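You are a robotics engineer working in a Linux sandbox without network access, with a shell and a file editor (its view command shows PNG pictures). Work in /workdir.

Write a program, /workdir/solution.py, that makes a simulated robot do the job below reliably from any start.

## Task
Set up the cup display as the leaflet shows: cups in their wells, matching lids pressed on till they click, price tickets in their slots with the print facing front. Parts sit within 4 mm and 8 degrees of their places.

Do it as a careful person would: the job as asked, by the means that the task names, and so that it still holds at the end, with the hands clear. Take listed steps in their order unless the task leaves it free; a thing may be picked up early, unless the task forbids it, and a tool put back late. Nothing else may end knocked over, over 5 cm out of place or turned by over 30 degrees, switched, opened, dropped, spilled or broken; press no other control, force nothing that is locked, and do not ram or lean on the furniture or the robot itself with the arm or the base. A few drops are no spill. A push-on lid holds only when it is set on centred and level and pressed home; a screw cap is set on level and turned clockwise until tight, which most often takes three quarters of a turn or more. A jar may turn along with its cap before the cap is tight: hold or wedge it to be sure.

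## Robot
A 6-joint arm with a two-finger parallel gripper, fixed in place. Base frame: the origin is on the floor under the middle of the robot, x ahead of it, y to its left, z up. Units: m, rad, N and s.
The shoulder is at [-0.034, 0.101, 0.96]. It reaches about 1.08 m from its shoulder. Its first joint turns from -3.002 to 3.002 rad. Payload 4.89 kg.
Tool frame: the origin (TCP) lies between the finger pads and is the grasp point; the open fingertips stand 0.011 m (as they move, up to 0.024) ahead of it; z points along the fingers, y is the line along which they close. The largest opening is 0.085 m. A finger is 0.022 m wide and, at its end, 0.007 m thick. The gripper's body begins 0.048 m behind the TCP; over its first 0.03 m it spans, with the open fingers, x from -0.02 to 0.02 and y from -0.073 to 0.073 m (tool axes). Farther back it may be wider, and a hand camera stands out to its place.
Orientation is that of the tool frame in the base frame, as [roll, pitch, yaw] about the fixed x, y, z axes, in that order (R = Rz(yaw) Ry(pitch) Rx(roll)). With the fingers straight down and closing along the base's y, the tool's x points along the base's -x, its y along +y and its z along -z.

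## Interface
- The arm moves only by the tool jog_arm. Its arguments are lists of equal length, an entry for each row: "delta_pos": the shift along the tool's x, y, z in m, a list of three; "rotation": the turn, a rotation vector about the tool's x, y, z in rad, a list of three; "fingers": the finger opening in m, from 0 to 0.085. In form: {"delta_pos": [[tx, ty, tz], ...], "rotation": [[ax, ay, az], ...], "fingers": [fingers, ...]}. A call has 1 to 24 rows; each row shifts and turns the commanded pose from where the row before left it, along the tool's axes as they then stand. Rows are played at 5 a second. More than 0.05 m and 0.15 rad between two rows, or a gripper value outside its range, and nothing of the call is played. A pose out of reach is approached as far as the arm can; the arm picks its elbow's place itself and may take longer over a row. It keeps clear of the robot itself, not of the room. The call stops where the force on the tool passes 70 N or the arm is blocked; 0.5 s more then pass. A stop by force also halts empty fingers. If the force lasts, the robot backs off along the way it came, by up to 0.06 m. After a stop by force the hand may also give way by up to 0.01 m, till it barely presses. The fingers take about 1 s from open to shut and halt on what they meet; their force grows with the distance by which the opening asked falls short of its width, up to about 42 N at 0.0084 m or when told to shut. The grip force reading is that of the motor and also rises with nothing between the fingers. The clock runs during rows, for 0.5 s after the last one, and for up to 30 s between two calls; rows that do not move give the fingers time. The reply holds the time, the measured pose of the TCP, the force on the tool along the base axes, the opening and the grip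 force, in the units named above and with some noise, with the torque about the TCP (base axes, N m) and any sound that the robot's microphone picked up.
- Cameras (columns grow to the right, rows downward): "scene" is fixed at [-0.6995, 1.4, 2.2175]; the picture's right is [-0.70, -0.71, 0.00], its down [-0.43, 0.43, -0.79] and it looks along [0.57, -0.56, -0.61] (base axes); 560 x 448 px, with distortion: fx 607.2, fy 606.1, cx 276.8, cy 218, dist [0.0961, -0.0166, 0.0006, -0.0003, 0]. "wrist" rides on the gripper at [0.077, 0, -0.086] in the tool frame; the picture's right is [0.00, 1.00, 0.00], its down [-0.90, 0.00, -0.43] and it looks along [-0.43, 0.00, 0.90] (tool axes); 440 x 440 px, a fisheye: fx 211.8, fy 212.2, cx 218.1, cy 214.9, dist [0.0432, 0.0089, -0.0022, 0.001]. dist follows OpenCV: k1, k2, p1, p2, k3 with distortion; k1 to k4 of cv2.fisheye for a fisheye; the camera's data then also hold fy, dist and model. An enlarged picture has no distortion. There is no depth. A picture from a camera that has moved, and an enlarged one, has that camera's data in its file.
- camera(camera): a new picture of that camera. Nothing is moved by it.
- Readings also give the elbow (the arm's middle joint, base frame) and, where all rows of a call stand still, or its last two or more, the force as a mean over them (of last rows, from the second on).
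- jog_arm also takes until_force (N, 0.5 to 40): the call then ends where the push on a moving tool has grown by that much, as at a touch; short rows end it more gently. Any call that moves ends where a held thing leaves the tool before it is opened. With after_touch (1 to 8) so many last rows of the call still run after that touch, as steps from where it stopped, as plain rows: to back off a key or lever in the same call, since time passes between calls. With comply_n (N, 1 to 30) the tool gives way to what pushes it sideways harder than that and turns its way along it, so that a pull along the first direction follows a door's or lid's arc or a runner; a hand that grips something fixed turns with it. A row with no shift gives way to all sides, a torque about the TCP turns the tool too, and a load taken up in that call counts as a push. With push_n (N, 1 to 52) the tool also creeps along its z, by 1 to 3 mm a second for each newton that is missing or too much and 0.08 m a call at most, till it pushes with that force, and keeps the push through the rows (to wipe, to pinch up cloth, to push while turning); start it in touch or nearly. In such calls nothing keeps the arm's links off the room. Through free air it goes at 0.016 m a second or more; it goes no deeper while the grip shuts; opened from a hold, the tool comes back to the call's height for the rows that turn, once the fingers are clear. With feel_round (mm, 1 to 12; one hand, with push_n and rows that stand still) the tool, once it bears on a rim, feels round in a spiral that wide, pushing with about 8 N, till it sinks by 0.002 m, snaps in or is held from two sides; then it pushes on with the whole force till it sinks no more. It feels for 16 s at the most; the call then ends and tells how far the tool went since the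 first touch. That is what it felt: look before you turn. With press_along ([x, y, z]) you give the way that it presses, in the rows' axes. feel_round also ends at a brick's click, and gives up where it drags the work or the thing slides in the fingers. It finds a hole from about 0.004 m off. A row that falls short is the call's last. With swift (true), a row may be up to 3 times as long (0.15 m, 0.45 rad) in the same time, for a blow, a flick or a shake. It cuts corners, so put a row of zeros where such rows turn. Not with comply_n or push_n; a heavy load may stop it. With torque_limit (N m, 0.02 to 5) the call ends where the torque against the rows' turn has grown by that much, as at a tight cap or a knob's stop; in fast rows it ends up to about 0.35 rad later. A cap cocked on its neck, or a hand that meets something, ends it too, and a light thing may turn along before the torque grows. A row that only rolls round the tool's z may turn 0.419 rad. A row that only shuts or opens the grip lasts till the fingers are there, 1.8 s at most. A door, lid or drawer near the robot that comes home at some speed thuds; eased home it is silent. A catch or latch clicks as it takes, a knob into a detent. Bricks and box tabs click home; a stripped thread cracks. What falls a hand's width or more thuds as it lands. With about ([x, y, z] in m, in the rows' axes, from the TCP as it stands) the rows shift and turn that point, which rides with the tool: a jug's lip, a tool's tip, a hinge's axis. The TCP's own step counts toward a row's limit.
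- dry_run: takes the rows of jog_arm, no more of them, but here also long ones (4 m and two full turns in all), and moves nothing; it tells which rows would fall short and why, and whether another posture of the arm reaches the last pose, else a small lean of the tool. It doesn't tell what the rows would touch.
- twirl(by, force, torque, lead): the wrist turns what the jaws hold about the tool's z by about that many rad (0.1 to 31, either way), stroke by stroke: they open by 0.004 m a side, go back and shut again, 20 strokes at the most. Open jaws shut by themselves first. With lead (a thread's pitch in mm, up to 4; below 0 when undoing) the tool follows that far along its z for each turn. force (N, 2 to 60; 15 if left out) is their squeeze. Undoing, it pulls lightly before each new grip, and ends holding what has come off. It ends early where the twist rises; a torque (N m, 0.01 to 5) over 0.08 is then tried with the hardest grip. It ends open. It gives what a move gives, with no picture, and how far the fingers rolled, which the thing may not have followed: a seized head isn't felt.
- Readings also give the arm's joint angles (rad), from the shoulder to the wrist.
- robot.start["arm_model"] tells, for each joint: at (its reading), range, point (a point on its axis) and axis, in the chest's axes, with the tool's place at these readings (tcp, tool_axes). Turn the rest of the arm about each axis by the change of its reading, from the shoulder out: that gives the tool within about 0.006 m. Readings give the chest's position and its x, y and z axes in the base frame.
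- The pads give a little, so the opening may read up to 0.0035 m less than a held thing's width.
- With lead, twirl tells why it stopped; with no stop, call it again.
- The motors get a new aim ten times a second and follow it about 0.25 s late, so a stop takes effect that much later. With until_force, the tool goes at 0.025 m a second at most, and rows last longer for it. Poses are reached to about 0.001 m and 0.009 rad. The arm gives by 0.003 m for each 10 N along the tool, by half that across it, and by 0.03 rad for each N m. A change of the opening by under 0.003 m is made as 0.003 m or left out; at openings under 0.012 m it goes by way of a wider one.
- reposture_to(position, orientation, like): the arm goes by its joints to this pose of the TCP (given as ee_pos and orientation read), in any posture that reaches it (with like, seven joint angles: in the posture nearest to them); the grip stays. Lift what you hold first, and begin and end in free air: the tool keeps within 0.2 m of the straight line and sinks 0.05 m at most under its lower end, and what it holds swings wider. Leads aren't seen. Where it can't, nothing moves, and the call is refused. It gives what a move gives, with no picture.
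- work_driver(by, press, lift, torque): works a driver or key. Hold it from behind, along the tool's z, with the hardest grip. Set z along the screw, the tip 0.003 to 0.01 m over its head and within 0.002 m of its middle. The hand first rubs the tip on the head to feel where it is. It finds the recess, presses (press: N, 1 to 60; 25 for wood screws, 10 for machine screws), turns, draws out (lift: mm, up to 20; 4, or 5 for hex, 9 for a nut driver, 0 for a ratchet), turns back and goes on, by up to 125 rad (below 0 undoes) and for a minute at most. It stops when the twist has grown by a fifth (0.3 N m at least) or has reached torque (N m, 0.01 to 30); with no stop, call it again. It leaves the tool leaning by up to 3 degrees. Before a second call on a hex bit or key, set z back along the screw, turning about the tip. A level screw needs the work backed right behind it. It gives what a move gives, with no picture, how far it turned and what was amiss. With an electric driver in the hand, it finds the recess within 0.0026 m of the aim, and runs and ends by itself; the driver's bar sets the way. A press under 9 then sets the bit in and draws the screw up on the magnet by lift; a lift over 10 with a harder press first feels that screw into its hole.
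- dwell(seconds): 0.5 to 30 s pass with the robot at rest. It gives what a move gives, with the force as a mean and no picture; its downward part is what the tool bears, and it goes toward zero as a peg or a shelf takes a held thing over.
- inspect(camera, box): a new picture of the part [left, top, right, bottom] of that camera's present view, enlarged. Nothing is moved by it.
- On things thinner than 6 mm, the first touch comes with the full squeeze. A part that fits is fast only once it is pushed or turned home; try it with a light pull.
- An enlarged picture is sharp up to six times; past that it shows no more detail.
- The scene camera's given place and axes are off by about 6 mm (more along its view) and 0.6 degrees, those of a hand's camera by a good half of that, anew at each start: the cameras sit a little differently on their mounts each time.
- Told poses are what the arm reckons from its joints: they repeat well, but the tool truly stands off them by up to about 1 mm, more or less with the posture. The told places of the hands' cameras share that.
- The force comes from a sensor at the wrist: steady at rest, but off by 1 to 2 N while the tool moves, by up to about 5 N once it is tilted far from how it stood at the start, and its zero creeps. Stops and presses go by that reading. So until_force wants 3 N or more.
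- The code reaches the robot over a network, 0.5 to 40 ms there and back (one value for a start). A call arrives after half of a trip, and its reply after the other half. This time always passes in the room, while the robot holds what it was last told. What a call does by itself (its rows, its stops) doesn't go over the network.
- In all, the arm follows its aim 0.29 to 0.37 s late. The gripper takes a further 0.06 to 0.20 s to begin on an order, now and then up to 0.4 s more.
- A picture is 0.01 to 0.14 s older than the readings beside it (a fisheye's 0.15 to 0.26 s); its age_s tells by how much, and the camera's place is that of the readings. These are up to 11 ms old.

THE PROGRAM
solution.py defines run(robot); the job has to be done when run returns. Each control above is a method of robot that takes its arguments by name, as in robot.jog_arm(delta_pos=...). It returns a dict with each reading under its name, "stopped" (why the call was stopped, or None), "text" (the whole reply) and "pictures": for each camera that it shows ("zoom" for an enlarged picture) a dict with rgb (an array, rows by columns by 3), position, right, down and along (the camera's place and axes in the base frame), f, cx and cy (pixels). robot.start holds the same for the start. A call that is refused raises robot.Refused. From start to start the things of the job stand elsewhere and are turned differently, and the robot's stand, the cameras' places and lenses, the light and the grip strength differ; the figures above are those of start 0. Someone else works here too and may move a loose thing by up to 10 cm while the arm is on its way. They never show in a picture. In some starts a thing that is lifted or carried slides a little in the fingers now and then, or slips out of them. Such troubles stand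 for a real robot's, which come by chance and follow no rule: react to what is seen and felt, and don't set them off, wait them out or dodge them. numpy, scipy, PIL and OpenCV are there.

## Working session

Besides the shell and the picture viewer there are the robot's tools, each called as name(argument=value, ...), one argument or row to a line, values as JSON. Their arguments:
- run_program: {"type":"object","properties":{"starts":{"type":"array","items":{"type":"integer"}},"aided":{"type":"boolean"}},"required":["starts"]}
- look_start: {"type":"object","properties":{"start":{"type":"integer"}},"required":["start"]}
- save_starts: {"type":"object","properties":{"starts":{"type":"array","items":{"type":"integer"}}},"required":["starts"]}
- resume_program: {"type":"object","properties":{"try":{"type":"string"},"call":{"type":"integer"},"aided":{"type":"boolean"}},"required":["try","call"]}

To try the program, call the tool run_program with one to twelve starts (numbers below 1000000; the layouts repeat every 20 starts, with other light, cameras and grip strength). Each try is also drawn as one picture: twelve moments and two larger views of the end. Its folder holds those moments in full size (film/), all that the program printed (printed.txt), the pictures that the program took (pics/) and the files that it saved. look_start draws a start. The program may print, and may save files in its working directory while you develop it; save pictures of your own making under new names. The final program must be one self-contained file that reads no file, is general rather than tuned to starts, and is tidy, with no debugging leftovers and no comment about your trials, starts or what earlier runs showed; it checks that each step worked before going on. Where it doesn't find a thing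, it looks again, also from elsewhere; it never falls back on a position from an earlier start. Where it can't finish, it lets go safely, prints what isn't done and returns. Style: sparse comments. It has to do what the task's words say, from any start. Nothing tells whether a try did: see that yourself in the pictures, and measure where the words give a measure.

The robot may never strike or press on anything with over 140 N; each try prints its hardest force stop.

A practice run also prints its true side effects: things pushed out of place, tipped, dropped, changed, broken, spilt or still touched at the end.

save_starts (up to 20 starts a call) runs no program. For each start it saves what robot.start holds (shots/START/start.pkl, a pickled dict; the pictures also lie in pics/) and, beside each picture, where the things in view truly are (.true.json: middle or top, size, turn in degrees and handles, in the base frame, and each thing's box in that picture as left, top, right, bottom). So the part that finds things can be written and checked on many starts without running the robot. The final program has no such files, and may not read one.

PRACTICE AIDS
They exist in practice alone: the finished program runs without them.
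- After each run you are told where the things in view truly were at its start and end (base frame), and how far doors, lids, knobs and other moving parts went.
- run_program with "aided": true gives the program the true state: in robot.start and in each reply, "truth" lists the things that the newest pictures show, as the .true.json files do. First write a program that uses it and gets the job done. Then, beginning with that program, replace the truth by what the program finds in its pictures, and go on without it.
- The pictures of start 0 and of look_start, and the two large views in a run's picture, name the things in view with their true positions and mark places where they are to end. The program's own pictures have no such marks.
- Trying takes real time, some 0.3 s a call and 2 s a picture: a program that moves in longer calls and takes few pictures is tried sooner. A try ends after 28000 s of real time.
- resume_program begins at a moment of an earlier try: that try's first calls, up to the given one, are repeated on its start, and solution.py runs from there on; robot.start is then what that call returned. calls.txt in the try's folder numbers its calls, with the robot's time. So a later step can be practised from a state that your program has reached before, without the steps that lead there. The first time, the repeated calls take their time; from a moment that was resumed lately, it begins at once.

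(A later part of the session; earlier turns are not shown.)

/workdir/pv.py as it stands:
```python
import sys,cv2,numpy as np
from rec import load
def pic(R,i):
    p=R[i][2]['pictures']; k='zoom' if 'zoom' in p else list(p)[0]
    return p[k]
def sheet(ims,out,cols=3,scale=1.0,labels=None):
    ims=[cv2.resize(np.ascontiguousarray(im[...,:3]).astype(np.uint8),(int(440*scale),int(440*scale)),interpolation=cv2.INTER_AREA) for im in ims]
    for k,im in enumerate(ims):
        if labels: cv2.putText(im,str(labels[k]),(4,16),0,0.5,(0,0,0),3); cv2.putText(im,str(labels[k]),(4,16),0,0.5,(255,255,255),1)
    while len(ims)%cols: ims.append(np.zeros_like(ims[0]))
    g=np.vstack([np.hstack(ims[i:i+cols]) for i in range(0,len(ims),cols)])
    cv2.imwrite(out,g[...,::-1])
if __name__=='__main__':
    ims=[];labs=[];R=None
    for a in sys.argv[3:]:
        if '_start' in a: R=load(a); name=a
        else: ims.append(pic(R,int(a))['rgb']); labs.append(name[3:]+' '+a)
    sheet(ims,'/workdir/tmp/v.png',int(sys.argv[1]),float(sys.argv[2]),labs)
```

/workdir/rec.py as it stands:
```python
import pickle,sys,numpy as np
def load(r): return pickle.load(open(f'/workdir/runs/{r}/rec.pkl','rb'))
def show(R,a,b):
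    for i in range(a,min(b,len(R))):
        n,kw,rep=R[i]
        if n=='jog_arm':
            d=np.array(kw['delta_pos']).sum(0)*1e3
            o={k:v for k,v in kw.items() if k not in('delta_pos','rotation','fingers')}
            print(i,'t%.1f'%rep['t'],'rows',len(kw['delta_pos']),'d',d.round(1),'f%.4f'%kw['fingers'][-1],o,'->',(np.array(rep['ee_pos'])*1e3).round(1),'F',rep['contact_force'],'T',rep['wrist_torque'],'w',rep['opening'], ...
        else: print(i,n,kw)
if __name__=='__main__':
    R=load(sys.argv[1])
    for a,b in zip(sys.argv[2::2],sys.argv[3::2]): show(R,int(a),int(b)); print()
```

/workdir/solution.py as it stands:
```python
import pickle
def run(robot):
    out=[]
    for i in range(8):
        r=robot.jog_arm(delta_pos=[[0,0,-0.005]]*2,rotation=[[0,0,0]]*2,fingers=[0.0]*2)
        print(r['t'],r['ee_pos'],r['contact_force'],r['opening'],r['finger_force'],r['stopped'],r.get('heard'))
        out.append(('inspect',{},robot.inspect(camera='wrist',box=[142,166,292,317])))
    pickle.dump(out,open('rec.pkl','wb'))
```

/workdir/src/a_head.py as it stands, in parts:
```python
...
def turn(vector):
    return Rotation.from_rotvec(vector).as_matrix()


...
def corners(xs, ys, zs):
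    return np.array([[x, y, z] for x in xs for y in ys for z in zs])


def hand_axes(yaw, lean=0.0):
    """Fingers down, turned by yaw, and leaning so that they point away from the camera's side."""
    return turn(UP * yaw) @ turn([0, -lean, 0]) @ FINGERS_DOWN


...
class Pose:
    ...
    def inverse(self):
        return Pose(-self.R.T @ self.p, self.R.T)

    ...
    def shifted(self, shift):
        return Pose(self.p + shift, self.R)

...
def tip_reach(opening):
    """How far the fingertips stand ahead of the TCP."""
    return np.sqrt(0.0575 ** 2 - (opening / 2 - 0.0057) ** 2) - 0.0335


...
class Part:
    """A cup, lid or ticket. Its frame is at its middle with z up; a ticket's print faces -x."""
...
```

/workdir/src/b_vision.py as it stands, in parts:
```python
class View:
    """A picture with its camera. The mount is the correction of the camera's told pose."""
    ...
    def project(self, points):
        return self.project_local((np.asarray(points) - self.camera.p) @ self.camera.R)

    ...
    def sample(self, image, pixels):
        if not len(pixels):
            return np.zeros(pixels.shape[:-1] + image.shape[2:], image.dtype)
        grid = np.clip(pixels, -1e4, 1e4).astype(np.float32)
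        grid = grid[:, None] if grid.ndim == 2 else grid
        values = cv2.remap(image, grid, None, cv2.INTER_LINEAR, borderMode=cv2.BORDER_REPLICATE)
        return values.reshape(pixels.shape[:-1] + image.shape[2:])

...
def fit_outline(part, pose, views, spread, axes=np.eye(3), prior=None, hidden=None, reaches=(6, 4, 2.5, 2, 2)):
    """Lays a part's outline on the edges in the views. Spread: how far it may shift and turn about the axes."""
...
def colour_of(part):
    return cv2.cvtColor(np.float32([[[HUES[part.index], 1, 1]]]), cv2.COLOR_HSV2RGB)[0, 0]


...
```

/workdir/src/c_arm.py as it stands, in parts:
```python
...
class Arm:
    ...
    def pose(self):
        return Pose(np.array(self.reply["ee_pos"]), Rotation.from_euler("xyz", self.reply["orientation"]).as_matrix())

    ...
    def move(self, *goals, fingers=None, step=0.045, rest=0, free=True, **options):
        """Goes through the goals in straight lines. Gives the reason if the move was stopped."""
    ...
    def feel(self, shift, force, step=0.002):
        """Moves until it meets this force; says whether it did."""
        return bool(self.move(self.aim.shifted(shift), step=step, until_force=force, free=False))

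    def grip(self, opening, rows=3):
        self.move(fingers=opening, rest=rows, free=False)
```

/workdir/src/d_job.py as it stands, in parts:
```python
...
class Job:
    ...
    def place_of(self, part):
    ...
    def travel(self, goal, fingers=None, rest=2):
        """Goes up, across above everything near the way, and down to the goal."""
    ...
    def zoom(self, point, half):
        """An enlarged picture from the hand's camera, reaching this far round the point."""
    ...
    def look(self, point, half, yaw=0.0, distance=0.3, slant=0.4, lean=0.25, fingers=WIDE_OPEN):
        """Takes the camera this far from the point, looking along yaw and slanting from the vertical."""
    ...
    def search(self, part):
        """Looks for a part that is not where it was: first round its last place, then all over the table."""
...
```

View /workdir/tmp/v.png

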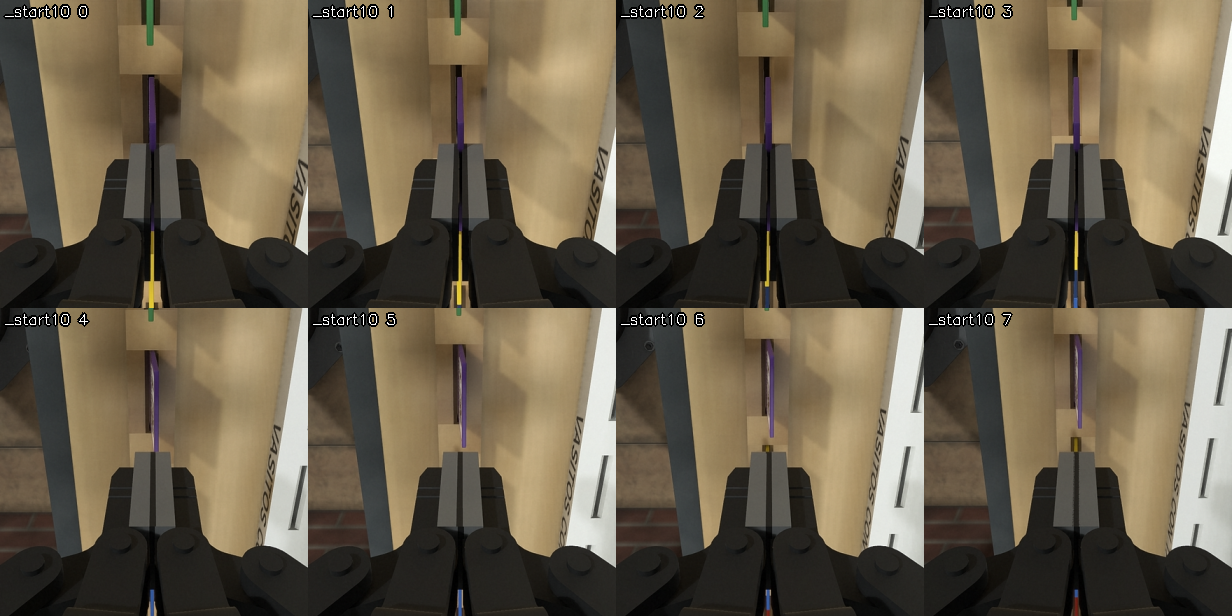

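```bash
cd /workdir; cat > exp_base.py <<'EOF'

import pickle as _pk
np.set_printoptions(precision=2, suppress=True, linewidth=200)
_REC = []
class _Rec:
    def __init__(s, r, src):
        s._r = r; s.Refused = r.Refused
        old = _pk.load(open(f'/workdir/runs/{src}/rec.pkl', 'rb'))[0][2]
        s.first = old
        s.start = dict(r.start); _REC.append(('start', {}, dict(old)))
    def __getattr__(s, n):
        f = getattr(s._r, n)
        def g(**kw):
            rep = f(**kw); _REC.append((n, kw, dict(rep))); return rep
        return g
def setup(robot, src, stand, mount, placed='cl'):
    rob = _Rec(robot, src)
    now = rob.start; rob.start = rob.first
    job = Job(rob)
    job.arm.reply = now if 'ee_pos' in now else rob.dwell(seconds=0.5); job.arm.aim = job.arm.pose; job.arm.fingers = job.arm.opening
    job.stand = Pose(np.array(stand[:3]) / 1e3, turn(np.radians(stand[3:]))); job.mount = np.array(mount) / 1e3
    for p in job.parts:
        if p.kind[0] in placed: p.pose = job.place_of(p); p.placed = True
    return job
def say(job, tag=''):
    r = job.arm.reply; print(tag, np.array(r['ee_pos']) * 1e3, r['contact_force'], r['opening'], r['finger_force'], (r['stopped'] or '')[:50], r.get('heard') or '')
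def run(robot):
    try: experiment(robot)
    finally: _pk.dump(_REC, open('rec.pkl', 'wb'))
EOF
cat > exp.sh <<'EOF'
#!/bin/bash
cd /workdir; cat src/[a-y]_*.py exp_base.py $1 > solution.py; python3 -c "import solution"
EOF
chmod +x exp.sh
cat > e1.py <<'EOF'
def experiment(robot):
    job = setup(robot, '008_start1', [721.63,131.85,733.55,0,0,-0.1], [-0.32,-0.55,-0.67,3.24,-0.13,8.94], 'clt')
    arm = job.arm
    p = np.array([0.600, 0.179, 0.7335])
    job.look(p, 0.05, 0, 0.2, 0.4, 0.0)
    hand = Pose(p + UP * (tip_reach(0.054) + 0.003), hand_axes(0))
    job.travel(hand.shifted(UP * 0.04), 0.054); job.zoom(p, 0.05)
    arm.move(hand, step=0.01); say(job)
    arm.feel(-UP * 0.008, 3, step=0.001); say(job, 'touch')
    arm.move(arm.pose.shifted(UP * 0.0008), rest=2); say(job)
    for w in (0.048, 0.0435, 0.040, 0.036, 0.0):
        arm.grip(w); say(job, w)
    job.zoom(p, 0.05)
    arm.move(arm.aim.shifted(UP * 0.02), step=0.01, rest=2); say(job); job.zoom(p + UP * 0.02, 0.05)
    arm.move(arm.aim.shifted(-UP * 0.0195), step=0.01, rest=2); arm.grip(0.054); say(job)
    arm.move(arm.aim.shifted(UP * 0.05), rest=2); job.zoom(p, 0.05)
EOF
./exp.sh e1.py; tail -3 runs/008_start1/calls.txt
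```

```text
295 454.4 s jog_arm
296 454.4 s inspect
297 456.1 s jog_arm
```

resume_program(
  try="008_start1",
  call=297,
)

```text
start 1: the program ran to its end; ended at 478 s after 19 calls; force stops 0; side effects: none; picture: runs/011_start1/film.png
truly, at the start (base frame, m): yellow cup middle [0.636, 0.472, 0.749], turned 77.0 degrees; red cup middle [0.57, 0.407, 0.752], turned -90.0 degrees; green cup middle [0.74, 0.407, 0.754], turned -90.0 degrees; orange cup middle [0.57, 0.49, 0.757], turned -90.0 degrees; blue cup middle [0.74, 0.49, 0.76], turned -90.0 degrees; purple cup middle [0.655, 0.407, 0.762], turned -90.0 degrees; yellow price ticket middle [0.567, 0.165, 0.752], turned -90.0 degrees; red price ticket middle [0.567, 0.034, 0.752], turned -90.0 degrees; green price ticket middle [0.567, 0.295, 0.752], turned -90.0 degrees; orange price ticket middle [0.567, -0.031, 0.752], turned -90.0 degrees; blue price ticket middle [0.567, 0.099, 0.752], turned -90.0 degrees; purple price ticket middle [0.567, 0.23, 0.752], turned -90.0 degrees; yellow lid middle [0.565, -0.228, 0.737], turned -90.0 degrees; red lid middle [0.739, -0.228, 0.737], turned -90.0 degrees; green lid middle [0.652, -0.143, 0.737], turned -90.0 degrees; orange lid middle [0.739, -0.143, 0.737], turned -90.0 degrees
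truly, at the end (base frame, m): red cup middle [0.721, 0.234, 0.774], turned -90.0 degrees; green cup middle [0.721, 0.166, 0.776], turned -85.0 degrees; orange cup middle [0.722, 0.099, 0.779], turned -90.0 degrees; blue cup middle [0.72, 0.03, 0.782], turned -85.0 degrees; purple cup middle [0.722, -0.038, 0.784], turned -90.0 degrees; yellow price ticket middle [0.598, 0.18, 0.733], turned -90.0 degrees; red price ticket middle [0.651, 0.234, 0.755], turned -90.0 degrees; green price ticket middle [0.651, 0.167, 0.755], turned -90.0 degrees; orange price ticket middle [0.651, 0.099, 0.755], turned -90.0 degrees; blue price ticket middle [0.651, 0.031, 0.755], turned -90.0 degrees; purple price ticket middle [0.651, -0.037, 0.755], turned -90.0 degrees; yellow lid middle [0.722, 0.303, 0.788], turned -90.0 degrees; red lid middle [0.721, 0.234, 0.792], turned -70.0 degrees; green lid middle [0.721, 0.166, 0.797], turned -90.0 degrees; orange lid middle [0.722, 0.099, 0.804], turned -150.0 degrees; blue lid middle [0.72, 0.03, 0.808], turned -90.0 degrees
 [600.2 179.3 756.5] [-0.2, -0.3, 0.1] 0.0542 0.0  
touch [600.2 179.3 752. ] [0.7, -0.5, 0.6] 0.0542 0.5 stopped in row 8: the force on the tool changed by 
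 [600.2 179.1 752.9] [0.6, -0.4, 0.1] 0.0542 0.1  
0.048 [600.2 179.1 753. ] [0.4, -0.6, 0.3] 0.0483 0.2  
0.0435 [600.3 179.3 753.6] [-0.2, -0.4, 2.4] 0.0441 0.8  
0.04 [600.4 179.3 753.7] [0.0, -0.6, 2.8] 0.0441 10.3  
0.036 [600.4 179.3 753.8] [-0.1, -0.5, 2.8] 0.0441 20.3  
0.0 [600.4 179.3 753.8] [0.2, -0.6, 2.7] 0.0441 20.3  
 [600.3 179.3 772.8] [0.0, -0.5, -0.5] 0.0441 19.9  
 [600.2 179.3 753. ] [0.2, -0.2, 0.4] 0.0549 0.2
```

```bash
cd /workdir; python3 - <<'EOF'
from pv import *
R=load('011_start1'); idx=[i for i,r in enumerate(R) if r[0]=='inspect']
sheet([pic(R,i)['rgb'] for i in idx],'tmp/v.png',3,0.9,idx)
EOF
```

```text
(no output)
```

View /workdir/tmp/v.png

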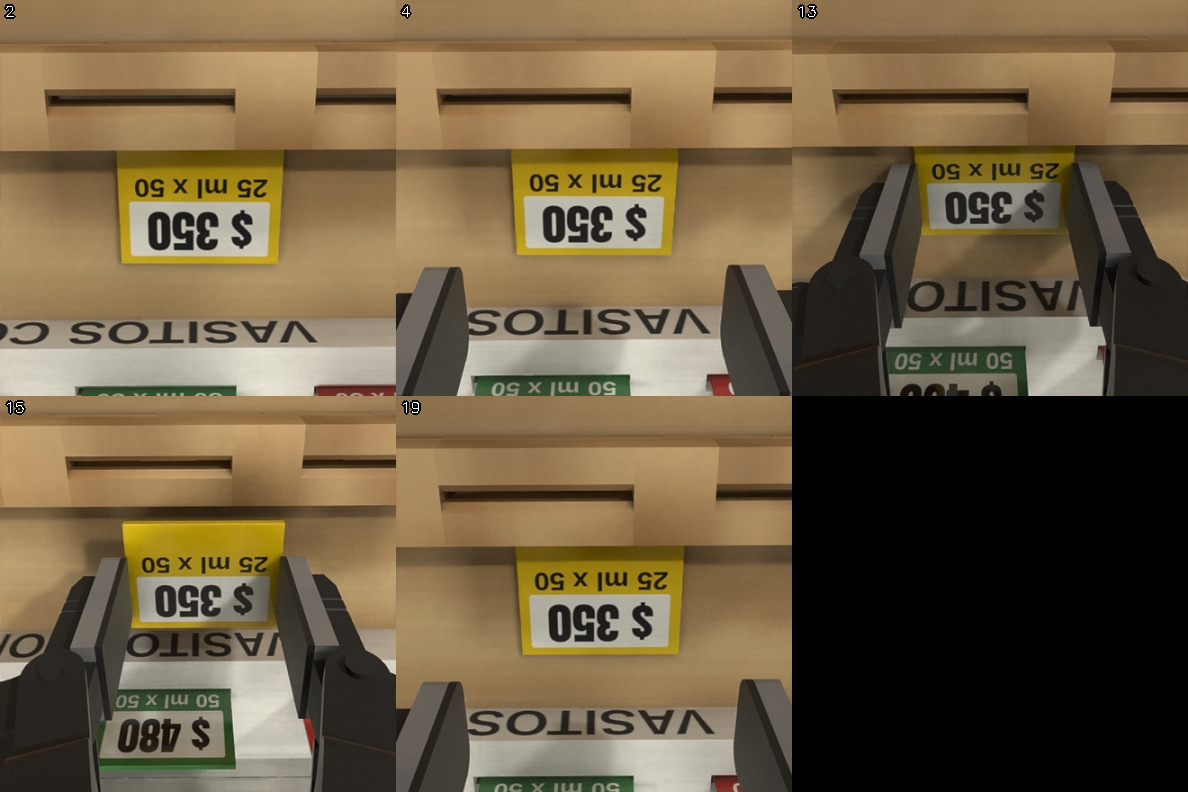

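```bash
cd /workdir; cat > dev.py <<'EOF'
import re,glob,os,importlib,sys,numpy as np,cv2
from rec import load
from pv import pic,sheet
src=''.join(open(f).read() for f in sorted(glob.glob('/workdir/src/[a-y]_*.py')))
exec(compile(src,'sol','exec'),globals())
np.set_printoptions(precision=2,suppress=True,linewidth=200)
def log(run):
    f=f'/workdir/runs/{run}/log.txt'
    return open(f if os.path.exists(f) else f'/workdir/runs/{run}/printed.txt').read().splitlines()
def nums(s): return np.array(s.split(),float)
def calib(run):
    for l in log(run):
        m=re.search(r'survey \[(.*?)\] \[(.*?)\] mount \[(.*?)\] hue (\S+)',l)
        if m: return Pose(nums(m.group(1))/1e3,turn(np.radians(nums(m.group(2))))),nums(m.group(3))/1e3,float(m.group(4))
def hand_at(R,i):
    r=R[i][2]
    while 'ee_pos' not in r: i-=1; r=R[i][2]
    return Pose(np.array(r['ee_pos']),Rotation.from_euler('xyz',r['orientation']).as_matrix()),r['opening']
def view_at(R,i,cal):
    h,o=hand_at(R,i); return View(pic(R,i),cal[1],h,o,cal[2])
def held(run,kind='ticket'):
    out=[];last=None
    for l in log(run):
        m=re.search(r'pick (\w+) (\w+) .* in_hand \[(.*?)\] \[(.*?)\]',l)
        if m: last=(Part(m.group(2),COLOURS.index(m.group(1))),Pose(nums(m.group(3))/1e3,turn(np.radians(nums(m.group(4))))))
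        m=re.search(r'\[(\d+) \d+s\] weigh_grip',l)
        if m and last:
            if last[0].kind==kind: out.append((int(m.group(1)),)+last)
            last=None
    return out
def runs(pat): return [os.path.basename(d) for d in sorted(glob.glob('/workdir/runs/'+pat))]
EOF
cat > t5.py <<'EOF'
from dev import *
strips=[]
for run in runs('00[89]_*'):
    R=load(run); cal=calib(run)
    for i,part,ih in held(run)[:6]:
        v=view_at(R,i,cal); pose=v.hand@ih
        eye=ih.inverse(v.hand.inverse(v.camera.p)); s=np.sign(eye[1])
        t=np.arange(-10,36+44+10,0.25)/1e3
        yy=np.where(t<0.036,s*0.022,s*(0.022-(t-0.036))); zz=np.where(t<0.036,t-0.018,0.018)
        xs=np.arange(-2.5,2.6,0.4)/1e3
        P=np.stack(np.broadcast_arrays(xs[None],yy[:,None],zz[:,None]),-1)
        im=v.sample(v.rgb,v.project(pose(P)))
        im=255*(im/255)**0.6
        for tt in (0,36,80): im[int((tt+10)*4),:2]=(0,255,255)
        strips.append(im)
    strips.append(np.zeros((len(t),2,3)))
g=np.hstack(strips); print(g.shape)
h=g.shape[1]//2
g=np.vstack([g[:,:h],g[:,h:2*h]])
cv2.imwrite('tmp/v.png',cv2.resize(g,None,fx=2.2,fy=1.5,interpolation=cv2.INTER_LINEAR)[...,::-1])
EOF
python3 t5.py
```

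```text
(400, 1107, 3)[ WARN:0@1.920] global loadsave.cpp:1063 imwrite_ Unsupported depth image for selected encoder is fallbacked to CV_8U.
```

View /workdir/tmp/v.png

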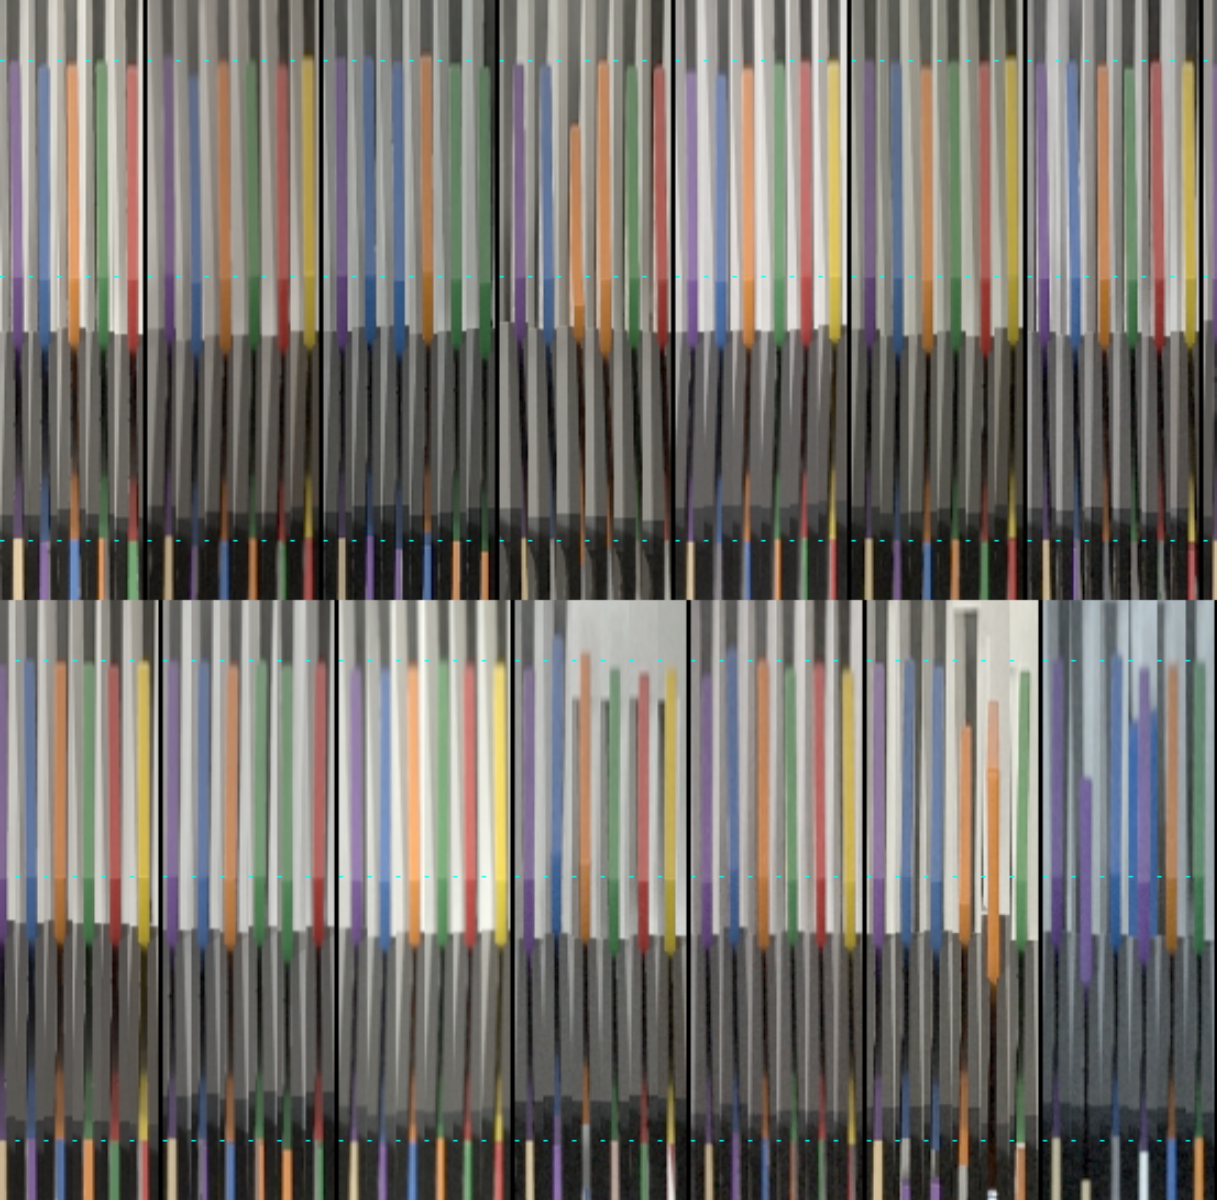

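```bash
cd /workdir; cat > t6.py <<'EOF'
from dev import *
def ticket_corners(view, pose):
    """Where the three corners that the hand's camera sees of a held ticket lie, as points along its narrow sides."""
    side = np.sign(pose.inverse(view.camera.p)[1])
    width, height = TICKET[1:]
    t = np.arange(-0.016, height + width + 0.016, 0.0002)
    line = np.stack([0 * t, side * (width / 2 - np.maximum(t - height, 0)), np.minimum(t, height) - height / 2], 1)
    strip = view.sample(view.rgb, view.project(pose(line[:, None] + corners(np.linspace(-6e-4, 6e-4, 5), [0], [0]))))
    profile = np.log(strip.mean(1) + 12)
    step = np.linalg.norm(gaussian_filter1d(profile, 2, axis=0, order=1) - gaussian_filter1d(profile, 7, axis=0, order=1), axis=1)
    return t, line, profile, step
if __name__=='__main__':
    rows=[]
    import matplotlib; matplotlib.use('Agg'); import matplotlib.pyplot as plt
    fig,ax=plt.subplots(7,2,figsize=(16,12))
    for k,run in enumerate(runs('00[89]_*')):
        R=load(run); cal=calib(run)
        for i,part,ih in held(run)[:6]:
            v=view_at(R,i,cal); pose=v.hand@ih
            gap = pose(corners((-0.0012, 0.0012), (-0.05, 0.05), (-0.02, 0.03)))
            f=fit_outline(part,pose,[v],(1e-5,0.0007,1e-5,0.005,1e-5,0.003),v.hand.R)
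            t,line,prof,step=ticket_corners(v,f.pose)
            ax.flat[k].plot(t*1e3,step,color=np.clip(colour_of(part)*0.85,0,1),lw=0.8); ax.flat[k].set_ylim(0,0.12); ax.flat[k].set_ylabel(run[4:])
    plt.tight_layout(); plt.savefig('tmp/v.png',dpi=80)
    cam=np.array([77,-86.]); P=np.array([[22,52],[22,16],[-22,16.]])
    def ang(x):
        c,s=np.cos(x[2]),np.sin(x[2]); Q=(P-[0,52])@np.array([[c,s],[-s,c]])+[0,52]+x[:2]; d=Q-cam; return np.arctan2(-d[:,0],d[:,1])
    J=np.stack([(ang(np.eye(3)[i]*1e-4)-ang(np.zeros(3)))/1e-4 for i in range(3)],1)*600
    C=np.linalg.inv(J.T@J)*0.4**2; print('sigma x,z of bottom (mm), rot deg',np.sqrt(np.diag(C))*[1,1,57.3])
EOF
python3 t6.py
```

```text
Traceback (most recent call last):
  File "/workdir/t6.py", line 14, in <module>
    import matplotlib; matplotlib.use('Agg'); import matplotlib.pyplot as plt
    ^^^^^^^^^^^^^^^^^
ModuleNotFoundError: No module named 'matplotlib'
```

View /workdir/tmp/v.png

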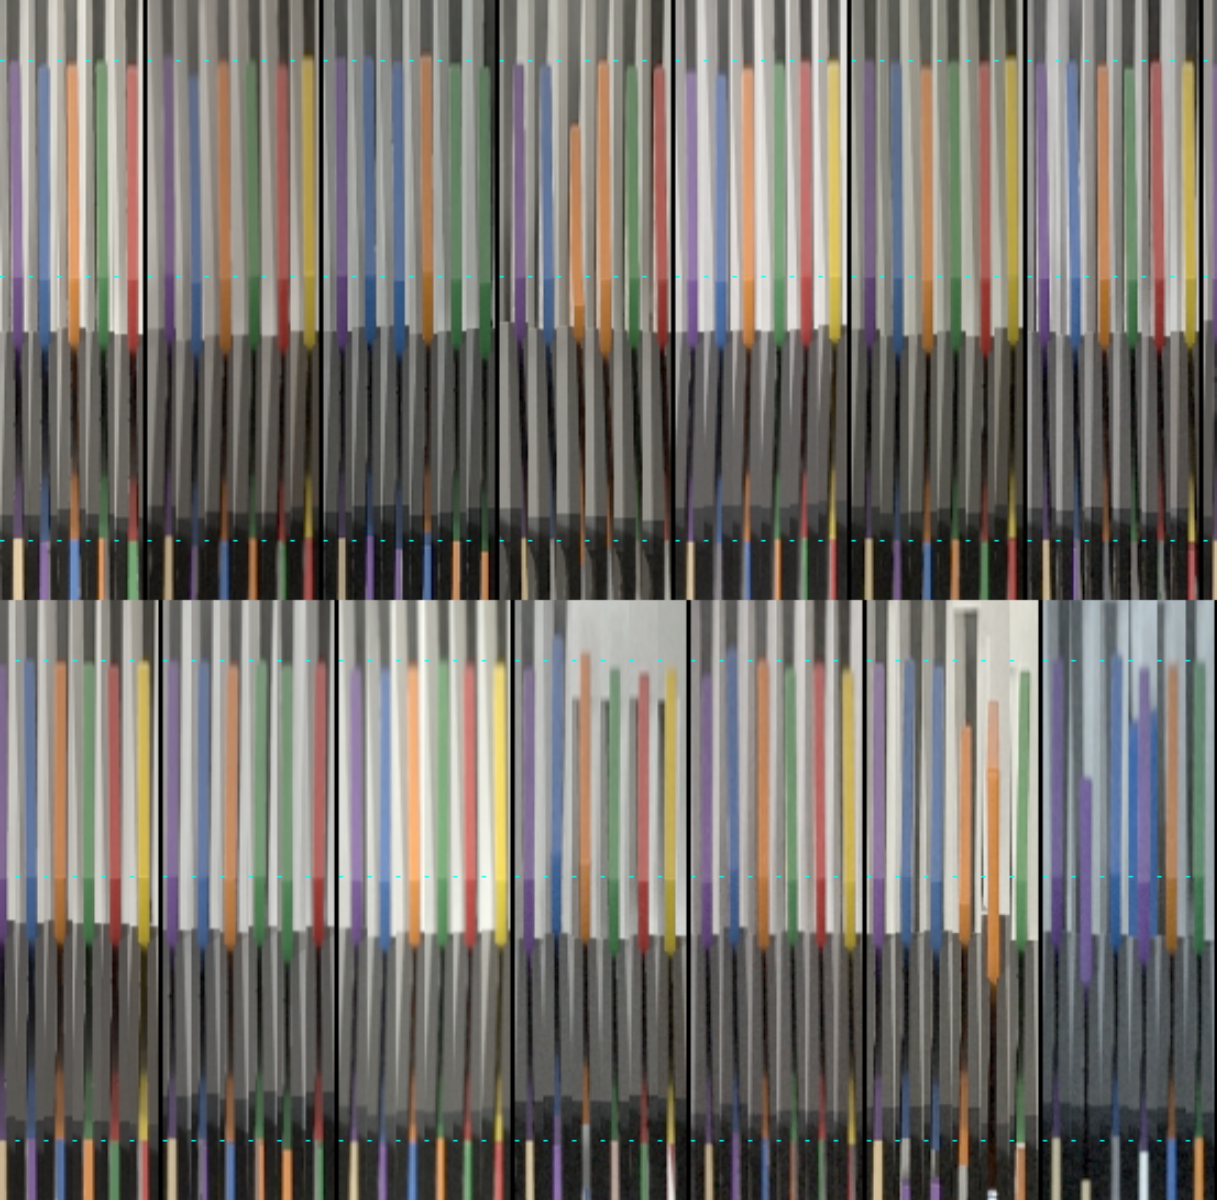

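```bash
cd /workdir; cat > t6.py <<'EOF'
from dev import *
from scipy.signal import find_peaks
import itertools
def fit_held_ticket(view, part, pose, dbg=None):
    """A held ticket shows the hand's camera only two narrow sides; the three corners along them give its pose."""
    pose = fit_outline(part, pose, [view], (7e-4, 1e-5, 1e-5, 1e-5, 0.008, 0.003), pose.R).pose
    eye = pose.inverse(view.camera.p)
    side, (width, height) = np.sign(eye[1]), TICKET[1:]

    def along_sides(t):
        return np.stack([0 * t, side * (width / 2 - np.maximum(t - height, 0)), np.minimum(t, height) - height / 2], -1)

    def bearing(points):
        return np.arctan2(points[..., 1] - eye[1], eye[2] - points[..., 2])

    t = np.arange(-0.02, height + width + 0.02, 0.0002)
    strip = view.sample(view.rgb, view.project(pose(along_sides(t)[:, None] + corners((-6e-4, -3e-4, 0, 3e-4, 6e-4), [0], [0]))))
    profile = np.log(strip.mean(1) + 15)
    slope = gaussian_filter1d(profile, 2.5, axis=0, order=1) - gaussian_filter1d(profile, 8, axis=0, order=1)
    step = np.linalg.norm(slope, axis=1)
    tint = profile - profile.mean(1, keepdims=True)
    own = tint[abs(t - height / 2) < 0.004].mean(0)
    alike = gaussian_filter1d(np.clip(tint @ own / (own @ own), 0, 1), 3)
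    peaks = find_peaks(step)[0]
    before, after = alike[np.maximum(peaks - 8, 0)], alike[np.minimum(peaks + 8, len(t) - 1)]
    ends = np.array([0, height, height + width])
    strengths = (step[peaks] * np.clip(after - before, 0, 1) * (abs(t[peaks]) < 0.018),
                 step[peaks] * (np.minimum(before, after) > 0.6) * (abs(t[peaks] - height) < 0.014) * 3,
                 step[peaks] * (slope[peaks].sum(1) > 0) * (abs(t[peaks] - height - width) < 0.016))
    choices = [[(peaks[i], min(strength[i] / 0.02, 1)) for i in np.argsort(-strength)[:3] if strength[i] > 0.002] + [(0, 0)]
               for strength in strengths]
    tips, spread = along_sides(ends), np.array([0.003, 0.003, 0.1])

    def moved(x):
        R = turn([x[2], 0, 0])
        return Pose(np.r_[0, x[:2]] + UP * height / 2 - R @ UP * height / 2, R)

    best, best_score = None, -np.inf
    for choice in itertools.product(*choices):
        at, strength = np.transpose(choice)
        seen = bearing(along_sides(t[at.astype(int)]))
        result = least_squares(lambda x: np.r_[(bearing(moved(x)(tips)) - seen) * (strength > 0) / 0.001, x / spread], np.zeros(3), x_scale=spread)
        score = 12 * np.sqrt(strength).sum() - np.sqrt(2*result.cost) * 2
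        if score > best_score:
            best, best_score, info = result.x, score, (np.where(strength>0,(t[at.astype(int)] - ends) * 1e3,np.nan), strength)
    if dbg is not None: dbg += [best * [1e3, 1e3, 57.3], *info]
    return pose @ moved(best)
if __name__=='__main__':
    import time
    for k,run in enumerate(runs('00[89]_*')):
        R=load(run); cal=calib(run); out=[]
        for i,part,ih in held(run)[:6]:
            v=view_at(R,i,cal); d=[]; t0=time.time()
            fit_held_ticket(v,part,v.hand@ih,d)
            flag=abs(d[0]).max()>1.6 or d[2].min()<0.6
            out.append(('\n    %d %s x%s t%s s%s\n'%(i,part.name[0],d[0].round(1),d[1].round(1),d[2].round(1))) if flag else str(d[0].round(1)))
        print(run[4:],' '.join(out).replace('\n \n','\n'))
    print(time.time()-t0)
EOF
python3 t6.py
```

```text
start1 [ 0.2 -0.5 -0.8] [ 0.1 -0.2 -0.9] [-0.9 -0.9  0.7] [ 0.2 -0.5 -0.8] [-0.2  0.2  1.2]
start2 
    197 p x[-0.   3.2 18.1] t[-16.8   7.2  -4.4] s[0.2 1.  1. ]
    210 b x[-0.   0.2 -1.7] t[ 2.4 -0.4  0.8] s[1 1 1]
 [ 0.1 -0.3 -0.7] [-0.3 -0.7  0.1] 
    258 r x[-0.4  4.2 19.1] t[-16.4   8.4  -3.6] s[0.7 1.  1. ]
    272 y x[-0.4 -2.3  0.7] t[-2.  -1.2 -2. ] s[1 1 1]

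start10 [-0.1 -0.4  0.4] [ 0.2 -0.9 -0.6] 
    241 b x[0.5 2.1 0.6] t[0.2 0.8 1.4] s[1 1 1]
    264 o x[0.2 1.8 1.9] t[-1.   1.2  0.8] s[1 1 1]
 [ 0.3 -0.1 -1. ] 
    324 g x[0.1 2.1 0.6] t[1.2 1.2 1.8] s[0.5 1.  1. ]

start11 [-0.6 -0.8  0.1] 
    210 b x[-6.2 -5.1  9.4] t[ 0.6  5.6 -2.6] s[0.8 1.  1. ]
    223 o x[-8.8 -7.8  2.9] t[ 9.4  4.8 -0.2] s[0.9 1.  0.7]
    240 o x[-2.2  2.7  7.5] t[0.2 5.8 1.8] s[1 1 1]
    253 g x[-2.9 -5.3  1. ] t[ 0.8  0.2 -2.6] s[1 1 1]
 [0.2 1.4 0.1]
start12 [-0.1 -0.5 -1.5] [-0.2 -0.4 -1.6] [-0.3  0.1  1.1] [-0.1  0.2  1.2] [ 0.1 -0.2  0.9] [ 0.  -1.1  0.3]
start13 [-0.5 -0.8  0.5] [ 0.2 -0.3 -0.8] [ 0.2 -0.2 -1.4] [ 0.3 -0.3 -1. ] [-0.2  0.1  0.4] [0.  0.8 0.9]
start15 [-0.7 -0.7  0.5] [ 0.1 -0.6 -0.9] 
    250 o x[-1.1 -3.  -0.7] t[ 0.8 -1.  -1.4] s[1 1 1]
 [-0.4 -0.   1. ] [-0.6 -0.3  0.8] 
    289 y x[ 0.3  1.7 -0.8] t[1.8 0.4 1.6] s[1 1 1]

start3 [ 0.2 -0.3 -1.2] [-0.4 -0.6  0.6] 
    242 o x[-1.  -2.6  0.6] t[-1.  -0.8 -2. ] s[0.9 1.  1. ]
 [ 0.1 -0.5 -1. ] [ 0.1 -0.4 -1.5] 
    282 y x[-3.6 -7.1  1. ] t[ 0.2 -0.6 -4. ] s[1. 1. 1.]

start4 [ 0.3 -0.5 -1. ] [-0.5 -0.8  0.5] [-0.5 -0.2  0.2] [ 0.4 -0.5 -1.1] 
    250 g x[0.3 2.  0.4] t[0.6 0.8 1.4] s[1 1 1]
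    269 r x[ 0.9  2.3 -0.4] t[0.4 0.2 1.4] s[1 1 1]

start5 [ 0.  -0.3 -1.3] [-0.7  0.   0.3] 
    222 o x[-1.8 -3.9 -0.2] t[ 0.8 -0.6 -1.8] s[1 1 1]
 [ 0.1 -0.6 -0.7] [ 0.2 -0.3 -1.4] 
    261 y x[-3.3 -7.3  1.8] t[-1.2 -0.6 -4.2] s[1 1 1]

start6 [-0.  -0.5 -1.1] 
    208 b x[ 0.2 -5.1 -0.8] t[-4.4 -5.8 -4.4] s[1 1 1]
    303 o x[-0.6 -4.2 -0.9] t[-1.2 -3.2 -2.8] s[1 1 1]
 [ 0.1 -0.5 -1.5] [-0.1 -0.2 -1.5] 
    551 y x[ 0.6  2.9 -0.2] t[1.6 0.8 2.2] s[0.9 1.  1. ]

start7 
    194 p x[-0.3 -0.6 -1.7] t[ 2.4 -0.6  0.4] s[1 1 1]
 [ 0.2 -1.   0.5] 
    222 o x[-0.  -2.9 -2.1] t[-0.2 -3.6 -2. ] s[1 1 1]
 [-0.9 -0.8  0.5] [-0.   0.2  1.2] 
    264 y x[0.3 2.4 0.1] t[1.4 1.  2. ] s[1 1 1]

start8 [ 0.3 -0.1 -1. ] [-0.2 -0.3  0.8] [ 0.2 -0.3 -1.6] 
    337 o x[-1.4  3.2 -3.8] t[10.8  2.4  6. ] s[1 1 1]
    373 o x[ 1.1  4.  -6.5] t[6.6 0.4 8.2] s[1 1 1]
    384 g x[-0.1 -0.5 -1.7] t[ 1.8 -1.   0.2] s[1 1 1]

start9 
    203 p x[-0.1 -0.2  0.9] t[-1.   0.2 -0.4] s[0.2 1.  1. ]
    263 p x[ -1.6   1.3 -10.4] t[17.6  0.6  6.6] s[0.4 1.  1. ]
    276 b x[-0.3 -1.1  0.2] t[-0.6 -0.4 -0.8] s[0.5 1.  1. ]
    296 b x[0.2 2.3 0.4] t[1.2 1.  1.8] s[1 1 1]
 [-1.  -1.3  0.4] [ 0.  -1.  -0.9]
0.11140871047973633
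```

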